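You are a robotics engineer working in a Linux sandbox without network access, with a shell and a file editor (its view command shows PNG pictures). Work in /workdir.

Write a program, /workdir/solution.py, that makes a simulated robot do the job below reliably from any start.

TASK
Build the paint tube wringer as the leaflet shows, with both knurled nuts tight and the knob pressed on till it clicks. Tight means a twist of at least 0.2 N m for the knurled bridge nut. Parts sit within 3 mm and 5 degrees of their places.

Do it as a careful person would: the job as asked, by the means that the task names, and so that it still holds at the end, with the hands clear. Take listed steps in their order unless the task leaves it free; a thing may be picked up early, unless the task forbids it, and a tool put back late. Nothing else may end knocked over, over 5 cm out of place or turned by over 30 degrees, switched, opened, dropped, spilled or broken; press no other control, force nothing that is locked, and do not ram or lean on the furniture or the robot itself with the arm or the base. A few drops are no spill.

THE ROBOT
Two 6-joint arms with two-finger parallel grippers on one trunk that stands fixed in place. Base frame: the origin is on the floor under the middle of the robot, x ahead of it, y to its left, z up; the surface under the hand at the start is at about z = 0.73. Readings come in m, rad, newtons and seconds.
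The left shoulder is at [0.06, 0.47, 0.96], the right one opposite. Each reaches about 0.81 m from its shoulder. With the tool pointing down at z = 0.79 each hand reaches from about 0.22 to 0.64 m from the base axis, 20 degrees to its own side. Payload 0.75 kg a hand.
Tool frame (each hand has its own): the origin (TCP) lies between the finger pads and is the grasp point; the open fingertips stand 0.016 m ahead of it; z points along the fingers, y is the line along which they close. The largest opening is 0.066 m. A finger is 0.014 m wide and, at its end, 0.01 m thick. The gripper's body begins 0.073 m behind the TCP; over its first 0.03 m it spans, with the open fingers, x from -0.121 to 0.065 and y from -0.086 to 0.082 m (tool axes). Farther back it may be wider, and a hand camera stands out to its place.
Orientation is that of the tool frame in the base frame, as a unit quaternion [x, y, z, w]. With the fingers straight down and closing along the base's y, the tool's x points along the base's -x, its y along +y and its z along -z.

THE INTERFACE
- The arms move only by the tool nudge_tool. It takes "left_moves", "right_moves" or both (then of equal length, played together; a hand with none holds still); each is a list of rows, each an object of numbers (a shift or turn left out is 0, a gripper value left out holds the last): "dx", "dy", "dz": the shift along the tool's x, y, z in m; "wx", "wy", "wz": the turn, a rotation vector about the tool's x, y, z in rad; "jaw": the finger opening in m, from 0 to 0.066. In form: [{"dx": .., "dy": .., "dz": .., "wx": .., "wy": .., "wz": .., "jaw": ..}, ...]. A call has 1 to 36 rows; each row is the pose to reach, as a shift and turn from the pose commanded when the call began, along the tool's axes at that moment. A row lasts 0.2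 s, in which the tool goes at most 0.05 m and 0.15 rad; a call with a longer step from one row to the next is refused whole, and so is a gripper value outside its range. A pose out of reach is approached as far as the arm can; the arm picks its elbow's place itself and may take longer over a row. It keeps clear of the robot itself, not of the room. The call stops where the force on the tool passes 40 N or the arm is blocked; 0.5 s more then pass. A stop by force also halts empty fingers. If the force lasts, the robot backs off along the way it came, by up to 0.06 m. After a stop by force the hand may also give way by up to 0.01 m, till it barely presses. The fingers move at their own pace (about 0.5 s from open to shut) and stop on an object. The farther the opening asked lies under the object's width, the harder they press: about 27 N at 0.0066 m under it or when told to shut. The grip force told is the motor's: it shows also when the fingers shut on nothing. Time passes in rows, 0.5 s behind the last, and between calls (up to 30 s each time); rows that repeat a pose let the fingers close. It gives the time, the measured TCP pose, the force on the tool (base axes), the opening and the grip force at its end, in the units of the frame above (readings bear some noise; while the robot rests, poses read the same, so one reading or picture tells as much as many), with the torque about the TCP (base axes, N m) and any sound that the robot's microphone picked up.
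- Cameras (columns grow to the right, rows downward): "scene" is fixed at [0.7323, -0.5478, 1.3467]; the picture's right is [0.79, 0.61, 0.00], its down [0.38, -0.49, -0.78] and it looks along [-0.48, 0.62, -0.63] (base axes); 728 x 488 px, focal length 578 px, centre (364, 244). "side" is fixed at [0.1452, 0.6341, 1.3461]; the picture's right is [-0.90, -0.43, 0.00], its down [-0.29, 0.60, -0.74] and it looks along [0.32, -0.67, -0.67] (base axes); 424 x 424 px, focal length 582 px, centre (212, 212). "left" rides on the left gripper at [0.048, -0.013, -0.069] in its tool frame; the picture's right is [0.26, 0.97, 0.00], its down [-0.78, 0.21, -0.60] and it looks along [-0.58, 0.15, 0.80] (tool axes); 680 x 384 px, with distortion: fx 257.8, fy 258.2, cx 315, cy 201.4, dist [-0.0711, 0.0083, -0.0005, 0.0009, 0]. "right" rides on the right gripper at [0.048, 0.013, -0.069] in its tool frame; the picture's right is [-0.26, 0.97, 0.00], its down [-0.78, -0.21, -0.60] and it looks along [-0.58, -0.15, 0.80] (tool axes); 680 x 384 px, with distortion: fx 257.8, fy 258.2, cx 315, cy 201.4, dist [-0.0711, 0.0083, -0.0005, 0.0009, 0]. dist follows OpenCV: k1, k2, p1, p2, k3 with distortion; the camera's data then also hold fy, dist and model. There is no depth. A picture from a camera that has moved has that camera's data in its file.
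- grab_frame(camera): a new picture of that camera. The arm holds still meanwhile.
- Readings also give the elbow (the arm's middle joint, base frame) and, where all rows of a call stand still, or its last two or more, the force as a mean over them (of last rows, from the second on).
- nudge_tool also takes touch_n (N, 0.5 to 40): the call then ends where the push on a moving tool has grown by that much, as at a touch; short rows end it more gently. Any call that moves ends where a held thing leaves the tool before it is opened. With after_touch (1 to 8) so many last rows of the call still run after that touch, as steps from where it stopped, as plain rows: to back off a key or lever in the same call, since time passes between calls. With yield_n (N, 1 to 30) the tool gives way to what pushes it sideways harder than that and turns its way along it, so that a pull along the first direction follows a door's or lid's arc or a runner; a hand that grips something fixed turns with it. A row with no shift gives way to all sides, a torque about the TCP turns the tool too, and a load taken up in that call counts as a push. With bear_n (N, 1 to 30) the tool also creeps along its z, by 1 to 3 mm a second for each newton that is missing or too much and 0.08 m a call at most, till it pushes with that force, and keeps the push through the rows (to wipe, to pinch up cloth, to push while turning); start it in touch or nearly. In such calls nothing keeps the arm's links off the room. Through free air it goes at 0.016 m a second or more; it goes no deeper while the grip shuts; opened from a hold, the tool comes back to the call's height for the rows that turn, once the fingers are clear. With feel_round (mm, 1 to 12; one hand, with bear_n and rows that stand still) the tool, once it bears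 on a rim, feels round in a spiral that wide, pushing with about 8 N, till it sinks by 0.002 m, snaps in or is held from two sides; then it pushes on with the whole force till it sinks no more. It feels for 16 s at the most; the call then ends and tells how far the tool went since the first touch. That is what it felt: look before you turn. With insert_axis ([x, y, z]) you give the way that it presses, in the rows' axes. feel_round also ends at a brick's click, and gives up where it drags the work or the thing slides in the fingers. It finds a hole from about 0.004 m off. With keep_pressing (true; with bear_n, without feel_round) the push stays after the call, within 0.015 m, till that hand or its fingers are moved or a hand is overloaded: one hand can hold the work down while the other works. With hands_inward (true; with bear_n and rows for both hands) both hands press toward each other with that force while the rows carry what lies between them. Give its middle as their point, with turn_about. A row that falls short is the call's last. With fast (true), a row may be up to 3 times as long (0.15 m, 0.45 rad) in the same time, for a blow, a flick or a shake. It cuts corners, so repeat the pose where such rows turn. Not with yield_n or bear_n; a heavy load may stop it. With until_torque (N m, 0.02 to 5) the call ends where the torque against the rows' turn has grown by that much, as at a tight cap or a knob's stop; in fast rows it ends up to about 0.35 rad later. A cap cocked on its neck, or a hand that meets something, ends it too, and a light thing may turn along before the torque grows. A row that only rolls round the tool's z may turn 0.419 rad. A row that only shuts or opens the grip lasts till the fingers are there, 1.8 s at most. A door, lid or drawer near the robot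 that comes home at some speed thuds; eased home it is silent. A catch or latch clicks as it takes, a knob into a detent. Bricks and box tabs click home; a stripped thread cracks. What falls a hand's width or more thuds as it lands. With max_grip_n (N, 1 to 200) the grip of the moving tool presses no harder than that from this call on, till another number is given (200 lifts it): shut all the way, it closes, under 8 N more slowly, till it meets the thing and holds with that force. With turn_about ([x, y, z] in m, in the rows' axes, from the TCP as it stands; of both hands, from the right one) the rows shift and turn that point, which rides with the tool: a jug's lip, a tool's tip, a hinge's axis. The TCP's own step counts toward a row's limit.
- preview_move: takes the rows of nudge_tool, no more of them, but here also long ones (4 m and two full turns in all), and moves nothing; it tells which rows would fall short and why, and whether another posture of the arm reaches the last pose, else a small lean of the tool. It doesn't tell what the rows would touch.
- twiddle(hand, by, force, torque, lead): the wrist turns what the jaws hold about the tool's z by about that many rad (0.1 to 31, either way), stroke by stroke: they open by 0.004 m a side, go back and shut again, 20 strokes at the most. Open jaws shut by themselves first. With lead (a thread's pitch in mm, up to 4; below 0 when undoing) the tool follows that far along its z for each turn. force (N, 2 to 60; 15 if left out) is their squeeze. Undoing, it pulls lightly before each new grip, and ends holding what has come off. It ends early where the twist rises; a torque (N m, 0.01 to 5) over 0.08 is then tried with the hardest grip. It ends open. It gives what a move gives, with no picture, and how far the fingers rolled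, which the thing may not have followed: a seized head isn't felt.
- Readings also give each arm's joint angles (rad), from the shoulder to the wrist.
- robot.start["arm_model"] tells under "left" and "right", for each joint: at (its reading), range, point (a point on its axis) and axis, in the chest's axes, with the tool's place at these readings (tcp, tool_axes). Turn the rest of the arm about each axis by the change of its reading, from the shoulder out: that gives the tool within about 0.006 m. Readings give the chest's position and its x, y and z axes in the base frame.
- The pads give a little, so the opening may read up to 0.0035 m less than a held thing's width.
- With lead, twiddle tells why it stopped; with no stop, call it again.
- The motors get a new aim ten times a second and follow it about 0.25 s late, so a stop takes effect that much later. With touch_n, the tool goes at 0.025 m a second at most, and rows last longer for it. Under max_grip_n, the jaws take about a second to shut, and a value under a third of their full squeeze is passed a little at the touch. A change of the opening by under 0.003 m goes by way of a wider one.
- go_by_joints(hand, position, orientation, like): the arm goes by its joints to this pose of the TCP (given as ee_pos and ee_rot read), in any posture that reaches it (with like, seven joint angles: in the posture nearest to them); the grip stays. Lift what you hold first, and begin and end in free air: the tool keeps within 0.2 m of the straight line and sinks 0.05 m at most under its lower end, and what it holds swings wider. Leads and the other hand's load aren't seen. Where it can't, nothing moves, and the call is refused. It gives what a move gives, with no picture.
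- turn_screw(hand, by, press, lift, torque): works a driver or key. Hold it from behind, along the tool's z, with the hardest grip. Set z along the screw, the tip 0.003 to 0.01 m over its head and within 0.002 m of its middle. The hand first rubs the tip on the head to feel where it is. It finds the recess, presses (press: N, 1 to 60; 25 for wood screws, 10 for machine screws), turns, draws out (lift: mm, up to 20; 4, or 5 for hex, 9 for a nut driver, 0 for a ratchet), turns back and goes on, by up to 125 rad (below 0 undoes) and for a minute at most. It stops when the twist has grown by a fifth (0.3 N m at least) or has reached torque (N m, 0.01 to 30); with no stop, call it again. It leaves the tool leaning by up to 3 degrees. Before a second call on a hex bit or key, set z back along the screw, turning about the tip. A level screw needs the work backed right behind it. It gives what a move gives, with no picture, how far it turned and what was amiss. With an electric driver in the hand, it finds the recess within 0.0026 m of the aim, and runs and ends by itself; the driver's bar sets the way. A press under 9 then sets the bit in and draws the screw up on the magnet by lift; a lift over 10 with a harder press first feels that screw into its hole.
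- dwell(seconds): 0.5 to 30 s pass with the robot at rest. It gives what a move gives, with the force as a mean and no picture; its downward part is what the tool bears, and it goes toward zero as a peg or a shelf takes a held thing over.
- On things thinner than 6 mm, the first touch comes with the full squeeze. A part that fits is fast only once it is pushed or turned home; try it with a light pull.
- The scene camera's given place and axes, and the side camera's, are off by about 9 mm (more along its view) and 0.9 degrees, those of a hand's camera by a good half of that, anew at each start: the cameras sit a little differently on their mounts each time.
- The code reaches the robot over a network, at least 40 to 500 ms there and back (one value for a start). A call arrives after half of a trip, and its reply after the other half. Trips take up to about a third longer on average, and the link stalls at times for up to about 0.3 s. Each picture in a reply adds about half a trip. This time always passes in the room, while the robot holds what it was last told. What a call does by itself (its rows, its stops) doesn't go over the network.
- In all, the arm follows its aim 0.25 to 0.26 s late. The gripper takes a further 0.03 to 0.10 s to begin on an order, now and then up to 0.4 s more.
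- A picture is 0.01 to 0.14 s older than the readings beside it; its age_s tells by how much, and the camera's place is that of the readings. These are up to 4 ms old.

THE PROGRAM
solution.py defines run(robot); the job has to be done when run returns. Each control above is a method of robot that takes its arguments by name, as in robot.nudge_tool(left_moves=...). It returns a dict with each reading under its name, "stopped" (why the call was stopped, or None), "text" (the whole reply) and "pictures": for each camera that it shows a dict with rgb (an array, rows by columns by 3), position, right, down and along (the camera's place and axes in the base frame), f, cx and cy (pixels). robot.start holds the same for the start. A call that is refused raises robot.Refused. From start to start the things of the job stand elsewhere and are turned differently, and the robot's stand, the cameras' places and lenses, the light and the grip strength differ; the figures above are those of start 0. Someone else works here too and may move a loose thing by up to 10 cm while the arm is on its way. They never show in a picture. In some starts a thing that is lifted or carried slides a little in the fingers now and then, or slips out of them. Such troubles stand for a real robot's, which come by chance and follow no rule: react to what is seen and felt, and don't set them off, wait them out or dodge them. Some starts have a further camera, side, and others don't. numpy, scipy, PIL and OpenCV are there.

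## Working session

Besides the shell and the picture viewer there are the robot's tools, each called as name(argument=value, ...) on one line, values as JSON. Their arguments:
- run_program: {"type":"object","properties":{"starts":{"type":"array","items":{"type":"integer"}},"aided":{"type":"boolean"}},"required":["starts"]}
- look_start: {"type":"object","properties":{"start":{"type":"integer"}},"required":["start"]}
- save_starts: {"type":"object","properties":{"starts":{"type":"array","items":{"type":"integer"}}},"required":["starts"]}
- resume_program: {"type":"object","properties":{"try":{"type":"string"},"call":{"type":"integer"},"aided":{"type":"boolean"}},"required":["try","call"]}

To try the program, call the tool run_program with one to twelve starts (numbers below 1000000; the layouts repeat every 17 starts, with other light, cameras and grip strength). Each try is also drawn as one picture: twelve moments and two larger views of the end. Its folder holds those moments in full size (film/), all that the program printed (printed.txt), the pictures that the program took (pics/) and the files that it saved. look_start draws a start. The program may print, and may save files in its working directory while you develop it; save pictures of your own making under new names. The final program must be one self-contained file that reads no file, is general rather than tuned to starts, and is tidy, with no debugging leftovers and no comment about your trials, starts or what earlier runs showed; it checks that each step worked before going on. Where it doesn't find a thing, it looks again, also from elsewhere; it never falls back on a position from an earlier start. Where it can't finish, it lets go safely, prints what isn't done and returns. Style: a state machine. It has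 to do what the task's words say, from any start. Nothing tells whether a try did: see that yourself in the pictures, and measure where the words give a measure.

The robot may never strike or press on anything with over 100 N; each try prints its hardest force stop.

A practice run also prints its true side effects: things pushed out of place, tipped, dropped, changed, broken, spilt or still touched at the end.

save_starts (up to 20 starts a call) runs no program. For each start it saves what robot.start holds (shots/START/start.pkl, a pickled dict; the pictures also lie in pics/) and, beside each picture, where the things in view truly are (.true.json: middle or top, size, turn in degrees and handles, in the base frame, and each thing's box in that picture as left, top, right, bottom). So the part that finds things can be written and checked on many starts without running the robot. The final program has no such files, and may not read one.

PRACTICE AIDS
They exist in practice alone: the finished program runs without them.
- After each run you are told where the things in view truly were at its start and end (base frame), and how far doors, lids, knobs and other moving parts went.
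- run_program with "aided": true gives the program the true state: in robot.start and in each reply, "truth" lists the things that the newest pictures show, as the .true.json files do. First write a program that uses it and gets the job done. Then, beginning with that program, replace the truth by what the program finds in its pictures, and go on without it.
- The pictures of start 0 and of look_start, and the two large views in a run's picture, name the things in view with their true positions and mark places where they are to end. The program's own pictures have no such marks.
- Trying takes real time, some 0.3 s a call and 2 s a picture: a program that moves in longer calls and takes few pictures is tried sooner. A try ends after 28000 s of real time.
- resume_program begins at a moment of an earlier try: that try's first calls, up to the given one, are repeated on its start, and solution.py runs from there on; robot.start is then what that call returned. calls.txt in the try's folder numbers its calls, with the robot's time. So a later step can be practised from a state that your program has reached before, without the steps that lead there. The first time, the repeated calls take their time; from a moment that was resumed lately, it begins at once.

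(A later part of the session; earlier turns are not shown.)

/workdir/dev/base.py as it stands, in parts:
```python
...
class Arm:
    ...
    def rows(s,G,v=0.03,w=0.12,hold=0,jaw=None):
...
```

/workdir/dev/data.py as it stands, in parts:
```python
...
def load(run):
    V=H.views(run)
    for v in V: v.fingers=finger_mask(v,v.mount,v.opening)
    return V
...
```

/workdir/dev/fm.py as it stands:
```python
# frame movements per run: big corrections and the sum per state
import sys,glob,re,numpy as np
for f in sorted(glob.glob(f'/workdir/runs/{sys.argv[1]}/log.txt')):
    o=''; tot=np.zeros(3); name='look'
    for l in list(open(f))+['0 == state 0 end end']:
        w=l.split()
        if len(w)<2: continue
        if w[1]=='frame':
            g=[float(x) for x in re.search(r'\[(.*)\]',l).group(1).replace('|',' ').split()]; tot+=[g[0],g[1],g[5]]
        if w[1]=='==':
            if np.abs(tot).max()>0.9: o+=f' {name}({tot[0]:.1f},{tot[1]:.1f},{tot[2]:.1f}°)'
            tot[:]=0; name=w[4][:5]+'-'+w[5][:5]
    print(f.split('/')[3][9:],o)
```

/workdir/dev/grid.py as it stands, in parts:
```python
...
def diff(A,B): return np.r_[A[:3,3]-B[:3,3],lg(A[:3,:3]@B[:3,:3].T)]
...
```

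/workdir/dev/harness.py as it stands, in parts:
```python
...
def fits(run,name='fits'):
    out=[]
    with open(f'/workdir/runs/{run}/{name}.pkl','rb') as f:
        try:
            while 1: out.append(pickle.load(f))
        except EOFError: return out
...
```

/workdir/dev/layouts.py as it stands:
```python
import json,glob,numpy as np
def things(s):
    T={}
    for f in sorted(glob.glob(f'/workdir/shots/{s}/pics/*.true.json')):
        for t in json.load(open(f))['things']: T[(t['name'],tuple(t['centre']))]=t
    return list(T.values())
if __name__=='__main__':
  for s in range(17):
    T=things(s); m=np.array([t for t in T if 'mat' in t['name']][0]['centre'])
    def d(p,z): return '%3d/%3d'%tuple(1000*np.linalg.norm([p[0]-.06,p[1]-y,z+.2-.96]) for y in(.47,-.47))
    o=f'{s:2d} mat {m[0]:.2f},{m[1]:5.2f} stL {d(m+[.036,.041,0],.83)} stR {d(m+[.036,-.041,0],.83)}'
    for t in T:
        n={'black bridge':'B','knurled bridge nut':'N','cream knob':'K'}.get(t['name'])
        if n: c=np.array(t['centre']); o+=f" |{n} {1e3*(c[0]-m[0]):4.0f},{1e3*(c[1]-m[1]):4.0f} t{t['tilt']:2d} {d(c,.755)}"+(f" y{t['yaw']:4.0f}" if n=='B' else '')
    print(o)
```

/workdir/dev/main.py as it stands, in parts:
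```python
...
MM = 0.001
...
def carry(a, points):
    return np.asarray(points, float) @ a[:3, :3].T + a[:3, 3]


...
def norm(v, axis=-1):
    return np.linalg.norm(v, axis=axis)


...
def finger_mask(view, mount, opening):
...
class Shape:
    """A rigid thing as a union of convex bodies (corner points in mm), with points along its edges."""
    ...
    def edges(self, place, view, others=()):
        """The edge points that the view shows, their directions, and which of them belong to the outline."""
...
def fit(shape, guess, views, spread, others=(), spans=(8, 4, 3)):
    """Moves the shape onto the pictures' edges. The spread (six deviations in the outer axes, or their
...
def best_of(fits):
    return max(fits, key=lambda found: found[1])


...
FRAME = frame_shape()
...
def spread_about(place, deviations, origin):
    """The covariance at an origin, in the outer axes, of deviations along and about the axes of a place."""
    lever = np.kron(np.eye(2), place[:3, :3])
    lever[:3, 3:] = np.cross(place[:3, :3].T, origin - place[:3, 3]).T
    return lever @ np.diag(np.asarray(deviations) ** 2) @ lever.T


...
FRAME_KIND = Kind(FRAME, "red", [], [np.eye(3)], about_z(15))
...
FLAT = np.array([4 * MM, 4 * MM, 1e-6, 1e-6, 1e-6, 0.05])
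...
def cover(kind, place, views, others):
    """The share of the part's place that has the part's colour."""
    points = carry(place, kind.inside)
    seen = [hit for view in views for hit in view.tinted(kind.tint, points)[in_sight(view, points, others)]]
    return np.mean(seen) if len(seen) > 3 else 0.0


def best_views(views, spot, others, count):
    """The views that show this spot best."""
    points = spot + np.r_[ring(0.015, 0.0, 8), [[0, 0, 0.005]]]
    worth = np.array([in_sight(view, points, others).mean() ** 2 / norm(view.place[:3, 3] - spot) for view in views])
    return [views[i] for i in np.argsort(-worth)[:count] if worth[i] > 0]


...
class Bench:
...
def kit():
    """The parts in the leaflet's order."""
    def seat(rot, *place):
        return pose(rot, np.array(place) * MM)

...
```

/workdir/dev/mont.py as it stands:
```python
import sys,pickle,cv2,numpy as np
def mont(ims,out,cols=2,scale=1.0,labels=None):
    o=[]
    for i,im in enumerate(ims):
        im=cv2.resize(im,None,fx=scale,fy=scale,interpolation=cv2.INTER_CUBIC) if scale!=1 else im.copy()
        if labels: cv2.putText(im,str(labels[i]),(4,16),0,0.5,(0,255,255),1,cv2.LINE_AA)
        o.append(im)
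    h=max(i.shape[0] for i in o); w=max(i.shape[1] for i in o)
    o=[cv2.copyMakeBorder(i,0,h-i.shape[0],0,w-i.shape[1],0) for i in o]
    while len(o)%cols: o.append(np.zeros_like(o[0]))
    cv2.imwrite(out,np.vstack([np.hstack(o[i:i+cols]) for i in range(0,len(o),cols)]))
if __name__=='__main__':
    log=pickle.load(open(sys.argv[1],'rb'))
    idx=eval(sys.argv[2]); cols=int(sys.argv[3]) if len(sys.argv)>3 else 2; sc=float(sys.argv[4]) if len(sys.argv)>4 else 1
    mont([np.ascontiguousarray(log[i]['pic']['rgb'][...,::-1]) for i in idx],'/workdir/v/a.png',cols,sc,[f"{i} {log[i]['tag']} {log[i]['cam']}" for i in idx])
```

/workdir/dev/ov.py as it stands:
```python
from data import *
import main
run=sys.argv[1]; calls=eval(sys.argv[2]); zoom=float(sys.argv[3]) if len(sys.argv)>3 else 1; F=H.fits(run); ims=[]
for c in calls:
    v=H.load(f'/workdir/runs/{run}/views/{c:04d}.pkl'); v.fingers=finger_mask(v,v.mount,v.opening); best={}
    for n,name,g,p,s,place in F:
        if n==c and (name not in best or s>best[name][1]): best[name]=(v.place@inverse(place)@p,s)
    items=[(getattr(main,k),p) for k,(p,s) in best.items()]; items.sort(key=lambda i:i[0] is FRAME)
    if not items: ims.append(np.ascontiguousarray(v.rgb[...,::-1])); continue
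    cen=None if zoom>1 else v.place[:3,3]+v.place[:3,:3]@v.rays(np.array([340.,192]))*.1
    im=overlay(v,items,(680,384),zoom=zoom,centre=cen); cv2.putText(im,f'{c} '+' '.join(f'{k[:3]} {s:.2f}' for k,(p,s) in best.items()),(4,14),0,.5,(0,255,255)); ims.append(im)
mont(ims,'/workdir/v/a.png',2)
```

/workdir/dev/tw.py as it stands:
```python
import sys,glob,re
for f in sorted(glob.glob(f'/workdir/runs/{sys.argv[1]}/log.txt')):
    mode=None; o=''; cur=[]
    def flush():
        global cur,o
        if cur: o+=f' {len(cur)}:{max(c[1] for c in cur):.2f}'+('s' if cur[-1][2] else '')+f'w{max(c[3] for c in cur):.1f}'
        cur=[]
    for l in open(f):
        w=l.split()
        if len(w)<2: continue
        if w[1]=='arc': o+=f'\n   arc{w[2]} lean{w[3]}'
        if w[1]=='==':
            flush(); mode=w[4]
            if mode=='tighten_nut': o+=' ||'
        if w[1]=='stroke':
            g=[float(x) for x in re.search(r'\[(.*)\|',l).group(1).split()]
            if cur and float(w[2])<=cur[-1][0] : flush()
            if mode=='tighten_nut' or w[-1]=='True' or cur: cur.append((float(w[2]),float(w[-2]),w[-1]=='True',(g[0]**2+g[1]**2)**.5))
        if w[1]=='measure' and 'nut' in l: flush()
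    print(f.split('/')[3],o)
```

```bash
cd /workdir; grep -B6 -A8 TROUBLE runs/042_start68/log.txt | cut -c1-150; cd dev; python3 tw.py "042*" | cut -c1-220; python3 fm.py 2>&1 | tail -12 | cut -c1-200
```

```text
214 plan 0.0228 left <102.3,78.1,18.5 y75 t5> <36.2,40.4,101.5 y-75 t5>
218 measure left nut [0.1 0.3 0.6|-0.3 0.1 0.3] 0.69
221   settle [-0.616 -0.999 0.156] 1.19
222   settle [-0.134 1.92 0.231] 2.07
223   settle [-0.309 0.517 1.05] 0.672
223 at grip left nut [0.3 -0.5 -1.1|0.2 0.2 0.3] [-4.3 4.9 1.4]
226 TROUBLE the left nut left the fingers
226 == state 226 recover left nut t=421.7
257   candidates <-0.3,0.9,-0.0 y1 t0> 0.272
257   candidates <-0.3,0.9,-0.0 y1 t0> 0.273 <-0.3,0.9,-0.0 y1 t0> 0.272
257 found frame <-0.3,0.9,-0.0 y1 t0> 0.273
257   candidates <103.3,78.0,-0.0 y0 t0> 0.78
257   candidates <-113.6,-246.7,-0.0 y-0 t0> 0.837 <103.3,78.0,-0.0 y0 t0> 0.78
257 found left nut <-113.6,-246.7,-0.0 y-0 t0> 0.837
257 found right nut <103.3,78.0,-0.0 y0 t0> 0.78
--
442 plan 2.78 right <-112.1,-249.3,19.3 y-60 t15> <38.5,-40.8,102.3 y-59 t15>
446 measure right nut [-0.4 -0.3 0.3|0.3 0.1 0.1] 0.841
449   settle [0.132 -0.521 -0.532] 0.544
449 at grip right nut [-0.2 0.5 0.5|-0.1 -0.1 0.0] [-1.2 -1.6 1.8]
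452 load right nut [0.0 -0.0 0.2|0.1 -0.4 -0.0] 0.88 0.904 0.0261
453 !! heard: thud stopped in row 18 (right hand): the held thing left the tool; the commanded pose is now the measured one
453 TROUBLE stopped in row 18 (right hand): the held thing left the tool; the commanded pose is now the measured one
453 == state 453 recover right nut t=862.2
484   candidates <-0.7,1.6,-0.0 y1 t0> 0.207
484   candidates <-0.7,1.6,-0.0 y1 t0> 0.207 <-0.7,1.6,-0.0 y1 t0> 0.207
484   candidates <-0.7,1.6,-0.0 y1 t0> 0.207 <-34.6,-43.1,0.0 y88 t0> 0.086
484 found frame <-0.7,1.6,-0.0 y1 t0> 0.207
484   candidates <14.7,-54.8,110.5 y88 t16> 0
484   candidates <30.4,-37.2,80.1 y92 t29> 0
484   candidates <-27.6,-128.3,-0.0 y0 t0> 0.728
042_start68 
   arc41 lean5 1:0.28sw0.6 || 10:0.35sw0.9 10:0.43sw2.1
   arc20 lean15 1:0.27sw0.8 || 9:0.36sw2.3 10:0.44sw0.9
042_start69 
   arc24 lean5 1:0.32sw0.2 || 10:0.34sw1.4 10:0.45sw1.6
   arc16 lean35 1:0.28sw1.6 || 10:0.20sw1.1 10:0.20sw1.1 10:0.22sw1.1 10:0.23sw1.5 10:0.24w1.1 10:0.39sw1.2
042_start71 
   arc43 lean15 1:0.33sw0.4 1:0.22sw0.2 1:0.13sw0.4 || 10:0.30sw1.8 10:0.36sw1.8
   arc27 lean25 1:0.32sw0.4 || 10:0.37sw1.5 10:0.22sw1.2
042_start72 
   arc43 lean20 1:0.30sw0.4 1:0.25sw0.4 1:0.29sw0.6 || 10:0.35sw2.2 10:0.32sw2.2 10:0.36sw2.4 10:0.35sw1.1 10:0.41sw1.0 10:0.40sw1.0 10:0.39sw1.2 10:0.41sw0.9 10:0.41sw0.9 10:0.38sw1.2 10:0.38sw1.4 10:0.37sw1.1
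   arc24 lean30 1:0.34sw0.9 || 10:0.29sw0.9 10:0.23sw1.0 10:0.26sw1.3 10:0.25sw1.6
042_start74 
   arc24 lean5 1:0.36sw0.4 || 10:0.37sw0.3 10:0.36sw0.5
   arc16 lean30 1:0.33sw0.4 || 10:0.26sw1.0 10:0.29sw1.2 10:0.28sw1.0 10:0.35sw1.2
042_start76 
   arc44 lean20 1:0.36sw1.0 1:0.34sw0.4 1:0.23sw1.2 1:0.29sw1.7 1:0.37sw0.4 1:0.31sw2.3 1:0.38sw3.5 1:0.29sw0.8 1:0.29sw1.5 1:0.30sw1.3 1:0.18sw0.3 1:0.18sw0.2 1:0.20sw0.4 1:0.22sw0.3 1:0.30sw0.9 1:0.29sw0.9 1:0.33sw0.6 
   arc42 lean0 1:0.37sw1.0 || 10:0.38sw0.4 10:0.40sw0.8
   arc42 lean10 1:0.30sw0.9 1:0.31sw0.5 1:0.38sw0.9 1:0.33sw1.1 1:0.34sw0.7 1:0.34sw0.2 1:0.33sw0.8 1:0.32sw0.8 1:0.33sw0.3 1:0.35sw0.4 1:0.30sw0.4 1:0.28sw1.8 1:0.30sw1.1 1:0.29sw0.6 1:0.28sw0.0 1:0.30sw2.5 1:0.34sw0.2 
   arc42 lean0 1:0.30sw0.1 || 10:0.36sw0.5 10:0.44sw1.3
042_start78 
042_start83 
   arc14 lean35 1:0.29sw1.4 || 7:0.20sw2.2 10:0.25sw1.6 10:0.20sw1.4
   arc19 lean30 1:0.31sw1.4 || 10:0.29sw1.6 10:0.30sw1.5 10:0.23w1.8 10:0.35sw1.4
   arc20 lean20 1:0.27sw0.4 || 10:0.28sw0.6 10:0.27sw1.3 10:0.34sw1.0
042_start84 
   arc42 lean5 1:0.27sw0.2 || 10:0.26sw0.4 10:0.28sw0.9 10:0.28sw1.3 10:0.35sw0.9
   arc41 lean0 1:0.19sw0.6 || 10:0.27sw1.1 8:0.25sw2.5 10:0.29sw1.1 10:0.24sw0.8
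Traceback (most recent call last):
  File "/workdir/dev/fm.py", line 3, in <module>
    for f in sorted(glob.glob(f'/workdir/runs/{sys.argv[1]}/log.txt')):
                                               ~~~~~~~~^^^
IndexError: list index out of range
```

```bash
cd /workdir/dev && python3 fm.py "042*" | cut -c1-200; grep -h "found frame" ../runs/04[12]_*/log.txt | awk '{printf "%s:%s ", $1,$NF}'; echo; cat > t6.py <<'E'
from data import *
import main
K=kit()
def assembled(idx): return Shape([b/MM for b in FRAME.bodies]+[carry(K[i].seat,b)/MM for i in idx for b in K[i].kind.shape.bodies],step=3)
def views(run,lo,hi):
    V=[]
    for f in sorted(glob.glob(f'/workdir/runs/{run}/views/*.pkl')):
        if lo<=int(f[-8:-4])<=hi: v=H.load(f); v.fingers=finger_mask(v,v.mount,v.opening); V.append(v)
    return V
if __name__=='__main__':
  for run,lo,hi,st,n in (('042_start68',454,484,484,4),('042_start68',227,257,257,3),('042_start83',990,1018,1018,5),('042_start68',0,70,70,0)):
    job=H.load(sorted(glob.glob(f'/workdir/runs/{run}/state_{st}.pkl'))[0]); F=job.bench.frame.place; V=best_views(views(run,lo,hi),F[:3,3],[],7)
    riders=[(K[i].kind.shape,F@K[i].seat) for i in range(n)]
    print(run,lo,'bare',fit(FRAME,F,V,FLAT,(),(4,3))[1],cover(FRAME_KIND,F,V,()),'occl',fit(FRAME,F,V,FLAT,riders,(4,3))[1],cover(FRAME_KIND,F,V,riders),'asm',fit(assembled(range(2,n)),F,V,FLAT,(),(4,3))[1],'all',fit(assembled(range(n)),F,V,FLAT,(),(4,3))[1])
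E
python3 t6.py
```

```text
68  tight-left(0.0,0.7,1.2°) tight-right(-0.9,-1.0,-0.7°)
69  lower-bridg(1.1,-0.2,0.3°) run_n-right(2.7,-3.5,1.5°)
71  start-left(-2.3,2.8,3.6°) run_n-right(-0.9,-3.1,-3.2°)
72  tight-left(1.6,-0.3,-0.5°) run_n-right(0.1,2.2,0.9°)
74  run_n-left(1.6,-0.4,-1.2°) start-right(0.3,1.3,0.1°) run_n-right(4.8,-10.9,1.4°)
76  run_n-left(-0.9,2.2,-0.1°) run_n-right(2.8,-3.6,1.0°)
78  start-left(-4.6,28.5,11.9°)
83  start-left(-3.1,-0.5,-0.1°) tight-left(-0.2,7.0,-3.2°) run_n-right(3.2,-3.2,4.0°) press-knob(-0.6,-1.1,0.8°)
84  run_n-right(-2.1,-0.7,-1.1°)
70:0.588 70:0.598 734:0.268 65:0.563 810:0.307 65:0.541 791:0.296 819:0.297 847:0.296 875:0.301 70:0.624 70:0.599 271:0.35 474:0.351 777:0.296 70:0.577 216:0.533 891:0.283 70:0.632 70:0.608 257:0.273 484:0.207 70:0.604 70:0.571 70:0.626 70:0.598 70:0.558 852:0.342 1571:0.34 65:0.592 70:0.62 524:0.294 1018:0.319 70:0.561 
042_start68 454 bare 0.34705311130541533 0.3548387096774194 occl 0.6520512576391927 0.7142857142857143 asm 0.6109132316255432 all 0.6245159889147468
042_start68 227 bare 0.4194652918264151 0.42045454545454547 occl 0.6493218656849487 0.7872340425531915 asm 0.6338011493922233 all 0.646234065162878
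042_start83 990 bare 0.4674950376687841 0.46601941747572817 occl 0.6440535955201017 0.7894736842105263 asm 0.6297638929149824 all 0.6447683538223167
042_start68 0 bare 0.6625386522076732 0.8397435897435898 occl 0.6625386522076732 0.8397435897435898 asm 0.6625386522076732 all 0.6625386522076732
```

```bash
cd /workdir/dev && cat > t7.py <<'E'
from t6 import *
import os,re
names=[p.name for p in K]
SH={n:assembled(range(n)) for n in range(7)}; SB={n:assembled(range(2,n)) for n in range(7)}
out={}
for r in sorted(glob.glob('/workdir/runs/042_*')):
    run=r.split('/')[-1]; F=H.fits(run); n=0; rows=[]; state=''
    for l in open(r+'/log.txt'):
        w=l.split()
        if len(w)<3: continue
        if w[1]=='==':
            state=w[4]; k=[i for i,x in enumerate(names) if x in l]; n=k[0] if k else n
        if w[1]=='frame' and n>=2 and len(rows)<70:
            c=int(w[0]); f=f'{r}/views/{c:04d}.pkl'
            if not os.path.exists(f): continue
            v=H.load(f); v.fingers=finger_mask(v,v.mount,v.opening); fs=[f for f in F if f[0]==c and f[1]=='FRAME']; v.place=fs[0][5]; g=fs[0][2]
            old=max(fs,key=lambda f:f[4]); ld=[f for f in F if f[0]==c and f[1]!='FRAME']
            load=[(getattr(main,ld[0][1]),max(ld,key=lambda f:f[4])[3])] if ld else []
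            sp=np.diag(FLAT**2)+spread_about(v.place,CAMERA_DOUBT/(6 if v.located else 1),g[:3,3])
            a=best_of(fit(SH[n],g,[v],sp,load,s) for s in ((5,3),(14,9,5,3)))
            b=best_of(fit(SB[n],g,[v],sp,load+[(K[i].kind.shape,g@K[i].seat) for i in range(2)],s) for s in ((5,3),(14,9,5,3)))
            t=K[n].seat[:3,3]+K[n].way_in*K[n].entry
            rows.append((c,n,old[4],a[1],b[1],*carry(old[3],t)[:2],*carry(a[0],t)[:2],*carry(b[0],t)[:2]))
    R=np.array(rows); out[run]=R
    for n in (2,3,4,5):
        Q=R[R[:,1]==n]
        if len(Q)>1: print(run[9:],n,len(Q),'min score',*[f'{Q[:,k].min():.2f}' for k in (2,3,4)],'median step',*[f'{np.median(norm(np.diff(Q[:,k:k+2],axis=0)))*1e3:.2f}' for k in (5,7,9)],'max diff to old',*[f'{norm(Q[:,k:k+2]-Q[:,5:7]).max()*1e3:.1f}' for k in (7,9)],flush=True)
np.set_printoptions(precision=2); Q=out['042_start83']; print(Q[Q[:,1]==5]*([1]*5+[1e3]*6))
E
python3 t7.py
```

```text
Traceback (most recent call last):
  File "/workdir/dev/t7.py", line 19, in <module>
    sp=np.diag(FLAT**2)+spread_about(v.place,CAMERA_DOUBT/(6 if v.located else 1),g[:3,3])
               ~~~~^^~
TypeError: unsupported operand type(s) for ** or pow(): 'list' and 'int'
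```

```bash
cd /workdir/dev && sed -i 's/np.diag(FLAT\*\*2)/np.diag(main.FLAT**2)/' t7.py && grep -n FLAT data.py; python3 t7.py
```

```text
68 2 3 min score 0.61 0.61 0.61 median step 0.17 0.17 0.17 max diff to old 0.1 0.0
68 3 10 min score 0.51 0.53 0.53 median step 0.19 0.17 0.17 max diff to old 0.7 0.7
68 4 12 min score 0.56 0.54 0.51 median step 0.23 0.31 0.29 max diff to old 0.5 0.5
68 5 4 min score 0.58 0.58 0.58 median step 0.55 0.68 0.65 max diff to old 0.5 0.5
69 2 3 min score 0.68 0.68 0.68 median step 0.28 0.29 0.32 max diff to old 0.1 0.1
69 3 13 min score 0.47 0.54 0.54 median step 0.29 0.24 0.24 max diff to old 1.1 1.1
69 4 18 min score 0.52 0.51 0.54 median step 0.29 0.26 0.29 max diff to old 0.8 0.8
69 5 4 min score 0.55 0.54 0.55 median step 0.76 0.67 0.68 max diff to old 0.3 0.2
71 2 3 min score 0.44 0.43 0.43 median step 0.41 0.46 0.46 max diff to old 0.7 0.7
71 3 17 min score 0.59 0.57 0.57 median step 0.15 0.29 0.29 max diff to old 0.6 0.6
71 4 14 min score 0.53 0.54 0.57 median step 0.22 0.23 0.24 max diff to old 0.6 0.6
71 5 4 min score 0.56 0.57 0.57 median step 0.31 0.50 0.42 max diff to old 0.3 0.1
72 2 3 min score 0.74 0.74 0.74 median step 0.52 0.52 0.52 max diff to old 0.0 0.0
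72 3 23 min score 0.54 0.54 0.54 median step 0.21 0.12 0.12 max diff to old 0.7 0.7
72 4 16 min score 0.50 0.46 0.47 median step 0.45 0.32 0.32 max diff to old 0.8 0.9
72 5 4 min score 0.58 0.59 0.60 median step 0.71 0.81 0.75 max diff to old 0.3 0.2
74 2 3 min score 0.71 0.71 0.71 median step 0.25 0.26 0.25 max diff to old 0.0 0.0
74 3 13 min score 0.48 0.50 0.50 median step 0.27 0.23 0.24 max diff to old 0.4 0.4
74 4 19 min score 0.54 0.49 0.51 median step 0.70 0.78 0.75 max diff to old 1.1 1.2
74 5 4 min score 0.56 0.55 0.56 median step 1.38 0.37 0.71 max diff to old 0.8 0.9
76 2 7 min score 0.47 0.46 0.46 median step 2.47 0.48 0.43 max diff to old 6.0 6.0
76 3 63 min score 0.56 0.53 0.53 median step 0.14 0.11 0.11 max diff to old 0.7 0.7
78 2 3 min score 0.52 0.51 0.52 median step 0.25 0.24 0.25 max diff to old 0.1 0.0
78 3 12 min score 0.42 0.36 0.36 median step 4.96 6.16 6.16 max diff to old 4.4 4.4
83 2 3 min score 0.65 0.65 0.65 median step 0.18 0.14 0.14 max diff to old 0.1 0.1
83 3 22 min score 0.39 0.39 0.39 median step 0.16 0.57 0.57 max diff to old 3.0 3.0
83 4 13 min score 0.49 0.53 0.47 median step 0.49 0.67 0.39 max diff to old 0.9 1.0
83 5 17 min score 0.51 0.50 0.52 median step 0.69 0.63 0.90 max diff to old 1.1 1.5
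84 2 3 min score 0.48 0.48 0.48 median step 0.29 0.25 0.25 max diff to old 0.1 0.1
84 3 11 min score 0.54 0.56 0.56 median step 0.14 0.10 0.10 max diff to old 0.5 0.5
84 4 12 min score 0.51 0.54 0.55 median step 0.57 0.22 0.27 max diff to old 1.0 1.0
84 5 4 min score 0.57 0.59 0.59 median step 0.95 0.95 0.86 max diff to old 0.2 0.4
[[ 867.      5.      0.71    0.68    0.7    30.05  -66.06   30.13  -66.2    30.05  -66.05]
 [ 870.      5.      0.55    0.56    0.55   30.45  -67.21   31.02  -67.24   31.01  -67.18]
 [ 882.      5.      0.52    0.5     0.52   30.39  -67.44   30.28  -67.67   30.32  -67.73]
 [ 884.      5.      0.53    0.56    0.55   29.53  -66.88   30.62  -66.83   31.01  -66.54]
 [ 898.      5.      0.55    0.53    0.53   30.45  -67.52   30.47  -67.75   30.5   -67.71]
 [ 900.      5.      0.55    0.55    0.56   30.26  -66.78   30.57  -67.27   30.94  -66.9 ]
 [ 920.      5.      0.55    0.54    0.55   30.48  -67.5    30.53  -67.47   30.58  -67.49]
 [ 922.      5.      0.53    0.56    0.55   30.48  -66.81   31.11  -66.82   31.03  -66.85]
 [ 945.      5.      0.54    0.53    0.54   30.66  -67.08   30.75  -67.23   30.68  -67.24]
 [ 947.      5.      0.53    0.55    0.55   30.24  -66.96   31.15  -66.66   31.3   -66.51]
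 [ 961.      5.      0.53    0.52    0.52   30.3   -67.27   30.31  -67.36   30.3   -67.38]
 [ 963.      5.      0.53    0.53    0.54   30.22  -66.88   30.53  -66.85   30.83  -66.5 ]
 [ 979.      5.      0.55    0.53    0.54   30.62  -67.17   30.74  -67.24   30.88  -67.12]
 [1031.      5.      0.76    0.7     0.75   29.92  -67.11   30.09  -66.62   29.85  -67.44]
 [1034.      5.      0.6     0.55    0.56   29.51  -66.41   29.76  -66.84   29.7   -66.96]
 [1052.      5.      0.51    0.51    0.52   29.45  -66.39   30.3   -66.82   30.34  -66.82]
 [1058.      5.      0.74    0.66    0.67   30.13  -66.69   30.17  -66.9    30.22  -66.92]]
```

```bash
cd /workdir && sed -n 126,214p runs/042_start76/log.txt | grep -v settle | cut -c1-130; cat dev/th.py; cd dev; python3 th.py "042*" | cut -c1-200
```

```text
157 == state 157 lower_in bridge t=331.1
157 plan 2.93 left <104.5,-163.4,25.1 y12 t22> <26.9,10.7,90.0 y90 t22>
160 measure bridge [0.1 0.0 0.2|0.6 0.2 -0.0] 0.444
163 at grip bridge [0.2 0.7 -0.1|0.1 -0.0 0.1] [-4 5.4 1.4]
166 load bridge [-1.0 -0.3 1.9|0.6 -0.4 0.3] 0.337 0.372 0.0459
169 load bridge [-0.5 0.4 1.1|-0.1 0.1 -0.0] 0.445 0.441 0.0459
169 frame [4.3 -0.4 -0.0|-0.0 -0.0 -0.7] 0.625
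170 slide 27.3 [-0.536 0.203 27.9] [-1.9 2.7 -1.2]
171 slide 23.8 [0.881 0.636 23.9] [-0.4 -1.5 -0.7]
173 slide 21.8 [0.46 0.567 21.3] [1.4 0 0.4]
177 slide 19.8 [0.0433 0.235 17] [-0.5 0.1 0.4]
178 slide 17.8 [0.151 0.285 16.9] [-2.1 1 3.2]
179 slide 15.8 [0.519 0.28 16.8] [-1.5 0.2 6.8]
180 slide 13.8 [0.62 0.145 16.7] [-2.3 1.1 9.2]
181 slide 11.8 [1.05 -0.0352 16.6] [-2.1 0.7 13.4]
181   wiggle
183 slide 10.8 [3.55 -0.258 16.3] [-0.4 -0.6 11.5]
184 load bridge [0.3 -0.3 -0.8|0.9 0.0 0.4] 0.439 0.435 0.0459
184 frame [-4.4 0.4 -0.0|-0.0 -0.0 0.8] 0.474
184 threaded [8.16 -1.81 17.4] 0.572
186 load bridge [0.1 -0.0 -0.1|0.9 0.0 0.4] 0.467 0.485 0.0459
186 frame [6.2 -0.5 -0.0|-0.0 -0.0 -0.9] 0.586
187 slide 27.3 [0.441 -0.486 26.5] [-1.8 3.3 -1.4]
188 slide 23.8 [0.433 1.84 23.5] [0.7 -0.6 0.8]
191 slide 21.8 [0.186 -0.311 20.2] [0.3 1.9 -1.2]
192 slide 19.8 [0.488 -0.398 18.4] [-0.6 0.8 0.3]
194 slide 17.8 [0.776 -0.755 17.5] [0.5 -1.7 3.6]
195 slide 15.8 [0.788 -0.625 17.4] [0 -0.2 5.6]
197 slide 13.8 [1.07 -0.499 17.3] [-0.9 0.7 5.5]
198 slide 11.8 [1.17 -0.498 17.3] [-2.9 0.1 8.9]
198   wiggle
200 slide 10.8 [2.24 -0.512 17] [-1.3 1.9 8.8]
200   wiggle
202 slide 9.8 [4.27 -0.351 16.6] [0.5 0.5 10.1]
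203 load bridge [0.2 -0.0 -0.2|1.7 0.4 0.5] 0.525 0.534 0.0459
203 frame [-5.9 0.5 -0.0|-0.0 -0.0 1.0] 0.471
203 threaded [10.8 -1.64 17.3] 1.11
205 load bridge [0.4 -0.3 -1.1|2.6 -0.1 1.2] 0.594 0.609 0.0459
205 frame [-0.1 -0.2 -0.0|-0.0 -0.0 -0.5] 0.466
206 slide 27.3 [2.18 -1.05 28.8] [1.7 -2.5 -2.1]
208 slide 23.8 [-1.41 2.76 21.3] [-0.9 1.4 -0.5]
210 slide 21.8 [0.51 0.285 18.4] [-0.2 1.2 0.1]
211 slide 19.8 [0.411 -0.00932 17.1] [-0.8 0.6 0.2]
212 slide 17.8 [0.386 -0.638 15.9] [-0.3 0.4 1]
213 slide 15.8 [0.593 -0.299 15.2] [-1.2 1.1 1.9]
214 slide 13.8 [0.294 -0.387 12.5] [-0.9 1.6 2]
215 slide 10.3 [0.295 -0.27 8.82] [-1.2 1.9 2.2]
216 slide 6.8 [0.295 -0.454 5.22] [-1.1 1 0.4]
217 slide 3.3 [0.121 -0.426 1.91] [-1.6 1.1 1.5]
218 slide -0.2 [0.361 -0.513 -0.0851] [-2.8 2.6 4]
219 load bridge [0.1 -0.2 -0.6|1.8 -0.0 0.7] 0.627 0.63 0.0459
219 frame [0.2 -0.1 -0.0|-0.0 -0.0 0.2] 0.505
219 threaded [0.369 -0.729 0.449] 1.67
223 frame [-0.1 -0.1 -0.0|-0.0 0.0 -0.1] 0.597
223 seated bridge [0.4 -0.6 -0.0|0.0 -0.5 -0.2] 0.627
223 == state 223 start_nut left nut t=432.9
# threading attempts: wiggles and end offsets; first in-hand correction
import sys,glob,re
for f in sorted(glob.glob(f'/workdir/runs/{sys.argv[1]}/log.txt')):
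    o=''; w_=0
    for l in open(f):
        w=l.split()
        if len(w)<2: continue
        if w[1]=='==' and w[4] in('lower_in','start_nut','press_on'): o+=' |'+w[5][:3]; w_=0
        if w[1]=='wiggle': w_+=1
        if w[1]=='threaded':
            g=[float(x) for x in re.search(r'\[(.*)\]',l).group(1).split()]
            o+=f' w{w_}({g[0]:.1f},{g[1]:.1f},{g[2]:.1f})'; w_=0
    print(f.split('/')[3][9:],o)
68  |ste w1(0.5,1.4,0.9) |bra w0(0.6,0.7,-0.6) |bri w0(-0.3,0.6,0.3) |lef |lef w0(0.1,-0.5,7.0) |rig |rig w0(-0.2,0.1,6.0) |kno w0(0.0,0.1,-0.3)
69  |ste w1(0.7,-0.8,-0.8) |bra w0(0.2,-0.1,0.1) |bri w4(-0.3,1.1,1.7) |lef w0(-0.7,-0.8,7.0) |rig w0(0.2,-0.1,5.7) |kno w0(1.0,-2.5,-0.3)
71  |ste w0(0.1,1.2,0.4) |bra w0(0.5,-0.7,0.1) |bri w4(0.7,0.3,1.4) |lef w0(0.6,-1.1,9.5) w1(0.9,-1.2,9.9) w2(4.3,-1.2,10.2) w0(-0.3,0.3,6.2) |rig w0(-3.6,-4.1,11.1) w0(-1.0,0.2,7.0) |kno w0(-0.2,-1.8
72  |ste w0(0.6,-0.7,-0.2) |bra w0(0.7,0.5,-0.4) |bri w2(-0.2,-0.6,1.7) |lef w1(4.0,-3.7,11.4) w0(0.0,-0.2,8.4) |rig w1(-0.6,-0.8,6.5) |kno w0(-0.2,-0.8,0.6)
74  |ste w1(-0.1,-0.9,1.3) |bra w0(1.4,-1.1,-0.2) |bri w2(0.3,0.6,0.7) |lef w0(-0.5,-0.4,6.7) |rig w4(4.5,2.0,9.4) w2(-0.1,1.4,5.3) |kno w0(0.6,-0.3,0.0)
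76  |ste w0(0.5,-0.2,0.4) |bra w0(0.8,-0.5,-0.3) |bri w1(8.2,-1.8,17.4) w2(10.8,-1.6,17.3) w0(0.4,-0.7,0.4) |lef w1(2.8,-3.1,10.3) w0(-0.4,0.1,6.7) |lef |rig w0(0.0,-0.0,7.8) |rig |kno w0(0.0,0.3,-0.1
78  |ste w0(0.3,0.6,0.2) |bra w0(0.3,0.6,0.9) |bri w0(0.1,-1.0,1.1) |lef w2(0.6,-0.5,8.4) w2(0.7,-0.5,8.6) w1(0.8,-0.6,8.6) w2(0.9,-0.7,8.8) w3(1.0,-0.8,9.1) w0(0.8,-0.4,8.7)
83  |ste w1(-0.4,0.4,1.6) |bra w0(0.1,1.1,0.8) |bri w0(0.3,0.9,0.4) |lef w1(2.8,1.1,5.9) |lef |rig w0(-0.1,-0.2,6.2) |kno w1(5.9,-13.2,-2.6) w1(3.7,-13.6,-3.7) w2(2.9,-13.6,-3.5) w3(2.4,-14.1,-3.9) w1
84  |ste w0(0.3,0.3,-0.7) |bra w0(0.2,-0.1,0.3) |bri w0(0.2,-0.5,0.1) |lef w0(-0.3,-0.0,6.9) |rig w0(-0.1,-0.3,7.1) |kno w0(0.6,-2.0,-0.5)
```

```bash
cd /workdir/dev && python3 ov.py 042_start76 "[169,184,186,205]" 1; python3 - <<'E'
from data import *
for f in H.fits('042_start76'):
    if f[1]=='FRAME' and f[0] in(169,184,186,203,205): print(f[0],H.fmt(f[2]),H.fmt(f[3]),round(f[4],2))
E
```

```text
169 <-0.1,0.2,0.0 y0 t0> <-0.1,0.1,-0.0 y-0 t0> 0.49
169 <-0.1,0.2,0.0 y0 t0> <0.0,0.0,-0.0 y-0 t0> 0.49
169 <-3.1,0.2,0.0 y0 t0> <-0.1,0.1,-0.0 y-0 t0> 0.49
169 <-0.1,-2.8,0.0 y0 t0> <0.3,-0.4,0.0 y-1 t0> 0.46
169 <-0.1,0.2,0.0 y-2 t0> <0.3,-0.4,-0.0 y-1 t0> 0.46
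169 <2.9,0.2,0.0 y0 t0> <4.2,-0.1,-0.0 y-1 t0> 0.63
169 <-0.1,3.2,0.0 y0 t0> <1.8,1.1,-0.0 y2 t0> 0.44
169 <-0.1,0.2,0.0 y2 t0> <1.9,1.2,-0.0 y2 t0> 0.43
184 <4.2,-0.1,0.0 y-1 t0> <3.1,0.3,-0.0 y0 t0> 0.28
184 <4.2,-0.1,0.0 y-1 t0> <-0.2,0.3,-0.0 y0 t0> 0.47
184 <1.2,-0.1,0.0 y-1 t0> <-0.3,0.3,-0.0 y0 t0> 0.47
184 <4.2,-3.1,0.0 y-1 t0> <0.5,-0.3,0.0 y-1 t0> 0.32
184 <4.2,-0.1,0.0 y-3 t0> <2.7,0.2,-0.0 y0 t0> 0.29
184 <7.2,-0.1,0.0 y-1 t0> <12.4,-0.2,-0.0 y-0 t0> 0.36
184 <4.2,2.9,0.0 y-1 t0> <-0.2,0.3,-0.0 y0 t0> 0.47
184 <4.2,-0.1,0.0 y2 t0> <4.7,3.8,-0.0 y6 t0> 0.33
186 <-0.3,0.3,0.0 y0 t0> <-0.0,0.1,-0.0 y-0 t0> 0.48
186 <-0.3,0.3,0.0 y0 t0> <-0.0,0.1,-0.0 y-0 t0> 0.48
186 <-3.3,0.3,0.0 y0 t0> <-0.1,0.1,-0.0 y-0 t0> 0.48
186 <-0.3,-2.7,0.0 y0 t0> <-0.0,0.0,-0.0 y-0 t0> 0.48
186 <-0.3,0.3,0.0 y-2 t0> <-0.0,0.0,-0.0 y-0 t0> 0.48
186 <2.7,0.3,0.0 y0 t0> <6.0,-0.2,-0.0 y-1 t0> 0.59
186 <-0.3,3.3,0.0 y0 t0> <-0.1,0.1,-0.0 y-0 t0> 0.49
186 <-0.3,0.3,0.0 y3 t0> <1.7,1.0,-0.0 y2 t0> 0.41
203 <6.0,-0.2,0.0 y-1 t0> <6.5,0.0,-0.0 y-0 t0> 0.19
203 <6.0,-0.2,0.0 y-1 t0> <0.1,0.3,-0.0 y0 t0> 0.47
203 <3.0,-0.2,0.0 y-1 t0> <0.1,0.3,-0.0 y0 t0> 0.47
203 <6.0,-3.2,0.0 y-1 t0> <5.6,0.2,-0.0 y-0 t0> 0.2
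203 <6.0,-0.2,0.0 y-3 t0> <7.9,0.1,-0.0 y-0 t0> 0.18
203 <9.0,-0.2,0.0 y-1 t0> <13.6,0.0,-0.0 y0 t0> 0.26
203 <6.0,2.8,0.0 y-1 t0> <3.3,0.3,-0.0 y0 t0> 0.31
203 <6.0,-0.2,0.0 y2 t0> <3.2,0.3,-0.0 y0 t0> 0.32
205 <0.1,0.3,0.0 y0 t0> <0.0,0.1,-0.0 y-0 t0> 0.46
205 <0.1,0.3,0.0 y0 t0> <0.0,0.1,-0.0 y-0 t0> 0.47
205 <-2.9,0.3,0.0 y0 t0> <-0.0,0.1,-0.0 y-0 t0> 0.46
205 <0.1,-2.7,0.0 y0 t0> <-0.0,0.1,-0.0 y-0 t0> 0.46
205 <0.1,0.3,0.0 y-2 t0> <0.0,0.1,-0.0 y-0 t0> 0.46
205 <3.1,0.3,0.0 y0 t0> <2.2,1.1,0.0 y2 t0> 0.39
205 <0.1,3.3,0.0 y0 t0> <-0.0,0.1,-0.0 y-0 t0> 0.47
205 <0.1,0.3,0.0 y3 t0> <0.0,0.1,-0.0 y-0 t0> 0.46
```

View /workdir/v/a.png

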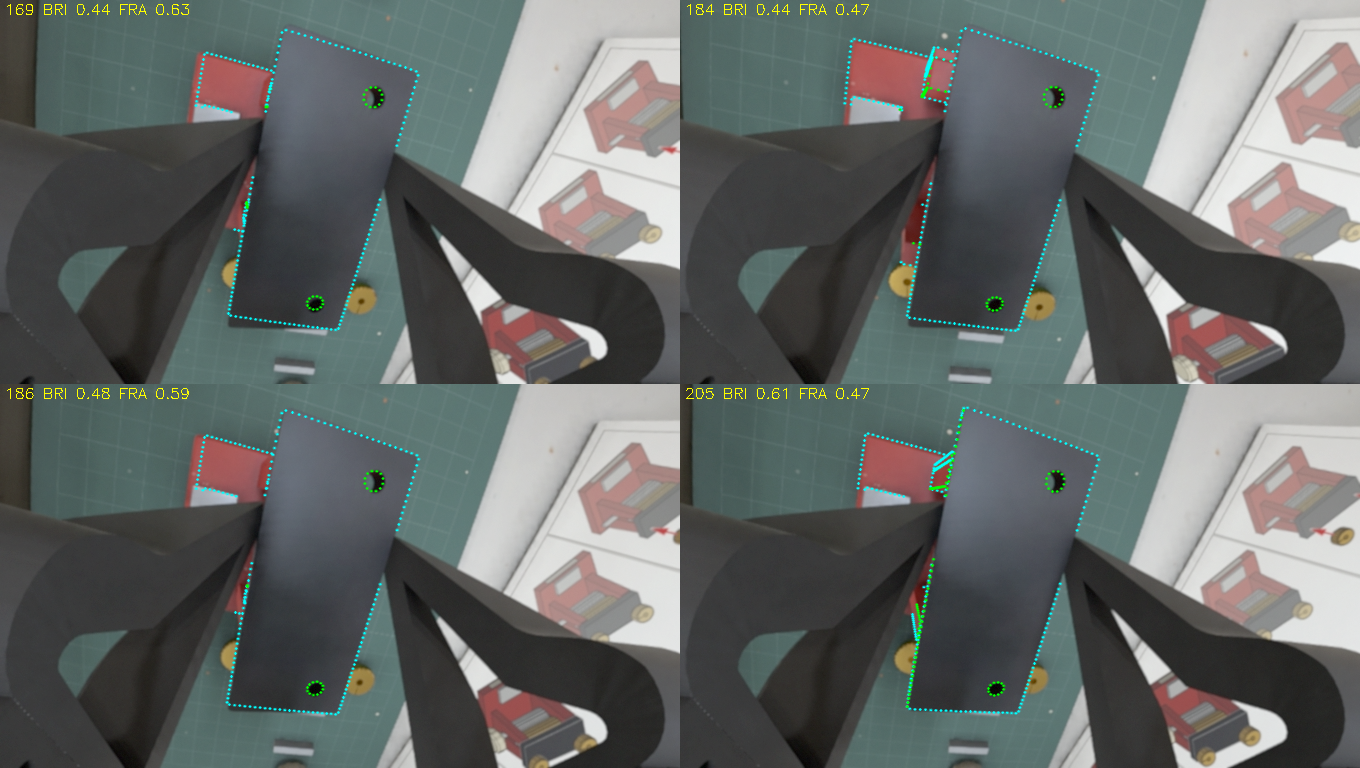

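```bash
cd /workdir/dev && cat > t8.py <<'E'
from t6 import *
import os,re
names=[p.name for p in K]
for r in sorted(glob.glob('/workdir/runs/04[12]_*')):
    run=r.split('/')[-1]; F=H.fits(run); n=0
    for l in open(r+'/log.txt'):
        w=l.split()
        if len(w)<3: continue
        if w[1]=='==':
            k=[i for i,x in enumerate(names) if x in l]; n=k[0] if k else n
        if w[1]=='frame':
            c=int(w[0]); f=f'{r}/views/{c:04d}.pkl'; fs=[f for f in F if f[0]==c and f[1]=='FRAME']
            best=max(fs,key=lambda f:f[4]); d=lambda f:norm((f[3]-fs[0][2])[:3,3])*1e3
            if not os.path.exists(f) or (len(fs)<3 and max(map(d,fs))<1.5): continue
            v=H.load(f); v.fingers=finger_mask(v,v.mount,v.opening); v.place=fs[0][5]; g=fs[0][2]
            ld=[f for f in F if f[0]==c and f[1]!='FRAME' and 'nut' not in l]
            oth=[(getattr(main,ld[0][1]),max(ld,key=lambda f:f[4])[3])] if ld else []
            oth+=[(K[i].kind.shape,g@K[i].seat) for i in range(n)]
            N=[len(FRAME.edges(f[3],v,oth)[0]) for f in fs]; m=[(f[4]-.25)*k for f,k in zip(fs,N)]; j=int(np.argmax(m)); b=[f is best for f in fs].index(True)
            if d(best)>1.5 or d(fs[j])>1.5 or N[0]<50: print(run[2],run[9:],c,n,*[f'{t}: d{d(fs[i]):.1f} s{fs[i][4]:.2f} N{N[i]}' for t,i in (('narrow',0),('mean',b),('sum',j))],'<<<'*int(norm((best[3]-fs[j][3])[:3,3])>1e-3))
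E
python3 t8.py
```

```text
1 60 615 4 narrow: d2.7 s0.85 N16 mean: d2.7 s0.85 N16 sum: d2.7 s0.85 N16 
1 61 467 4 narrow: d2.2 s0.51 N228 mean: d2.2 s0.51 N228 sum: d2.2 s0.51 N228 
1 61 584 4 narrow: d1.8 s0.81 N96 mean: d1.8 s0.81 N96 sum: d1.8 s0.81 N96 
1 61 609 4 narrow: d2.9 s0.41 N285 mean: d2.8 s0.58 N278 sum: d2.8 s0.58 N278 
1 61 630 4 narrow: d1.7 s0.55 N402 mean: d1.7 s0.55 N402 sum: d1.7 s0.55 N402 
1 64 533 4 narrow: d0.9 s0.30 N226 mean: d3.2 s0.40 N233 sum: d5.3 s0.40 N236 <<<
1 64 569 4 narrow: d3.1 s0.64 N163 mean: d3.1 s0.64 N163 sum: d3.1 s0.64 N163 
1 64 714 4 narrow: d2.6 s0.54 N217 mean: d2.6 s0.55 N217 sum: d2.6 s0.55 N217 
1 64 748 4 narrow: d3.4 s0.57 N126 mean: d3.4 s0.57 N126 sum: d3.4 s0.57 N126 
1 65 655 4 narrow: d1.6 s0.85 N27 mean: d1.6 s0.85 N27 sum: d1.6 s0.85 N27 
2 71 268 3 narrow: d2.2 s0.65 N231 mean: d2.2 s0.65 N231 sum: d2.2 s0.65 N231 
2 72 714 4 narrow: d3.7 s0.71 N71 mean: d4.1 s0.72 N71 sum: d4.1 s0.72 N71 
2 72 730 4 narrow: d2.1 s0.82 N25 mean: d2.1 s0.82 N25 sum: d2.1 s0.82 N25 
2 72 760 4 narrow: d1.6 s0.65 N77 mean: d1.6 s0.65 N77 sum: d1.6 s0.65 N77 
2 74 501 4 narrow: d1.7 s0.69 N37 mean: d1.7 s0.69 N37 sum: d1.7 s0.69 N37 
2 74 561 4 narrow: d1.8 s0.71 N47 mean: d1.8 s0.71 N47 sum: d1.8 s0.71 N47 
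2 74 597 4 narrow: d1.6 s0.82 N49 mean: d1.6 s0.82 N49 sum: d1.6 s0.82 N49 
2 74 757 5 narrow: d1.5 s0.57 N153 mean: d1.7 s0.58 N154 sum: d1.7 s0.58 N154 
2 74 770 5 narrow: d2.7 s0.55 N218 mean: d2.8 s0.56 N219 sum: d2.8 s0.56 N219 
2 76 169 2 narrow: d0.2 s0.49 N145 mean: d4.3 s0.63 N67 sum: d0.2 s0.49 N145 <<<
2 76 184 2 narrow: d1.2 s0.28 N167 mean: d4.5 s0.47 N158 sum: d4.5 s0.47 N158 
2 76 186 2 narrow: d0.3 s0.48 N146 mean: d6.3 s0.59 N50 sum: d0.3 s0.49 N146 <<<
2 76 203 2 narrow: d0.6 s0.19 N164 mean: d5.9 s0.47 N170 sum: d5.9 s0.47 N170 
2 78 242 3 narrow: d1.4 s0.22 N260 mean: d4.0 s0.63 N243 sum: d4.0 s0.63 N243 
2 78 264 3 narrow: d1.0 s0.22 N265 mean: d3.5 s0.58 N245 sum: d3.5 s0.58 N245 
2 78 279 3 narrow: d3.4 s0.57 N278 mean: d3.6 s0.62 N280 sum: d3.6 s0.62 N280 
2 78 281 3 narrow: d1.2 s0.26 N266 mean: d3.9 s0.53 N236 sum: d3.9 s0.53 N236 
2 78 300 3 narrow: d3.4 s0.57 N275 mean: d3.6 s0.59 N276 sum: d3.6 s0.59 N276 
2 78 302 3 narrow: d0.5 s0.25 N268 mean: d3.3 s0.50 N251 sum: d3.3 s0.50 N251 
2 78 329 3 narrow: d3.8 s0.54 N276 mean: d4.3 s0.58 N281 sum: d4.3 s0.58 N281 
2 78 331 3 narrow: d0.9 s0.22 N264 mean: d5.0 s0.42 N272 sum: d5.0 s0.42 N272 
2 78 333 3 narrow: d0.8 s0.34 N275 mean: d4.7 s0.63 N272 sum: d4.7 s0.63 N272 
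2 83 219 3 narrow: d0.3 s0.45 N29 mean: d0.8 s0.47 N28 sum: d0.9 s0.47 N30 
2 83 233 3 narrow: d0.0 s0.00 N8 mean: d2.5 s0.71 N13 sum: d2.5 s0.71 N13 
2 83 259 3 narrow: d2.1 s0.22 N114 mean: d2.8 s0.57 N102 sum: d2.8 s0.57 N102 
2 83 442 3 narrow: d0.0 s0.00 N7 mean: d2.6 s0.72 N13 sum: d0.4 s0.59 N27 <<<
2 83 458 3 narrow: d1.1 s0.37 N31 mean: d3.8 s0.50 N35 sum: d3.4 s0.44 N50 <<<
2 83 477 3 narrow: d1.0 s0.40 N41 mean: d1.0 s0.40 N41 sum: d3.0 s0.39 N52 <<<
2 83 493 3 narrow: d0.6 s0.35 N76 mean: d4.1 s0.39 N80 sum: d4.1 s0.39 N80 
2 83 870 5 narrow: d1.6 s0.55 N99 mean: d1.6 s0.55 N99 sum: d1.6 s0.55 N99 
2 83 884 5 narrow: d1.0 s0.52 N104 mean: d2.2 s0.53 N103 sum: d2.2 s0.53 N103 
2 83 898 5 narrow: d2.3 s0.54 N109 mean: d2.5 s0.55 N110 sum: d2.5 s0.55 N110 
2 83 1034 5 narrow: d2.2 s0.60 N115 mean: d2.1 s0.60 N115 sum: d2.1 s0.60 N115 
2 83 1058 5 narrow: d1.8 s0.74 N370 mean: d1.8 s0.74 N370 sum: d1.8 s0.74 N370 
2 84 700 5 narrow: d1.6 s0.58 N217 mean: d1.6 s0.59 N217 sum: d1.6 s0.59 N217 
```

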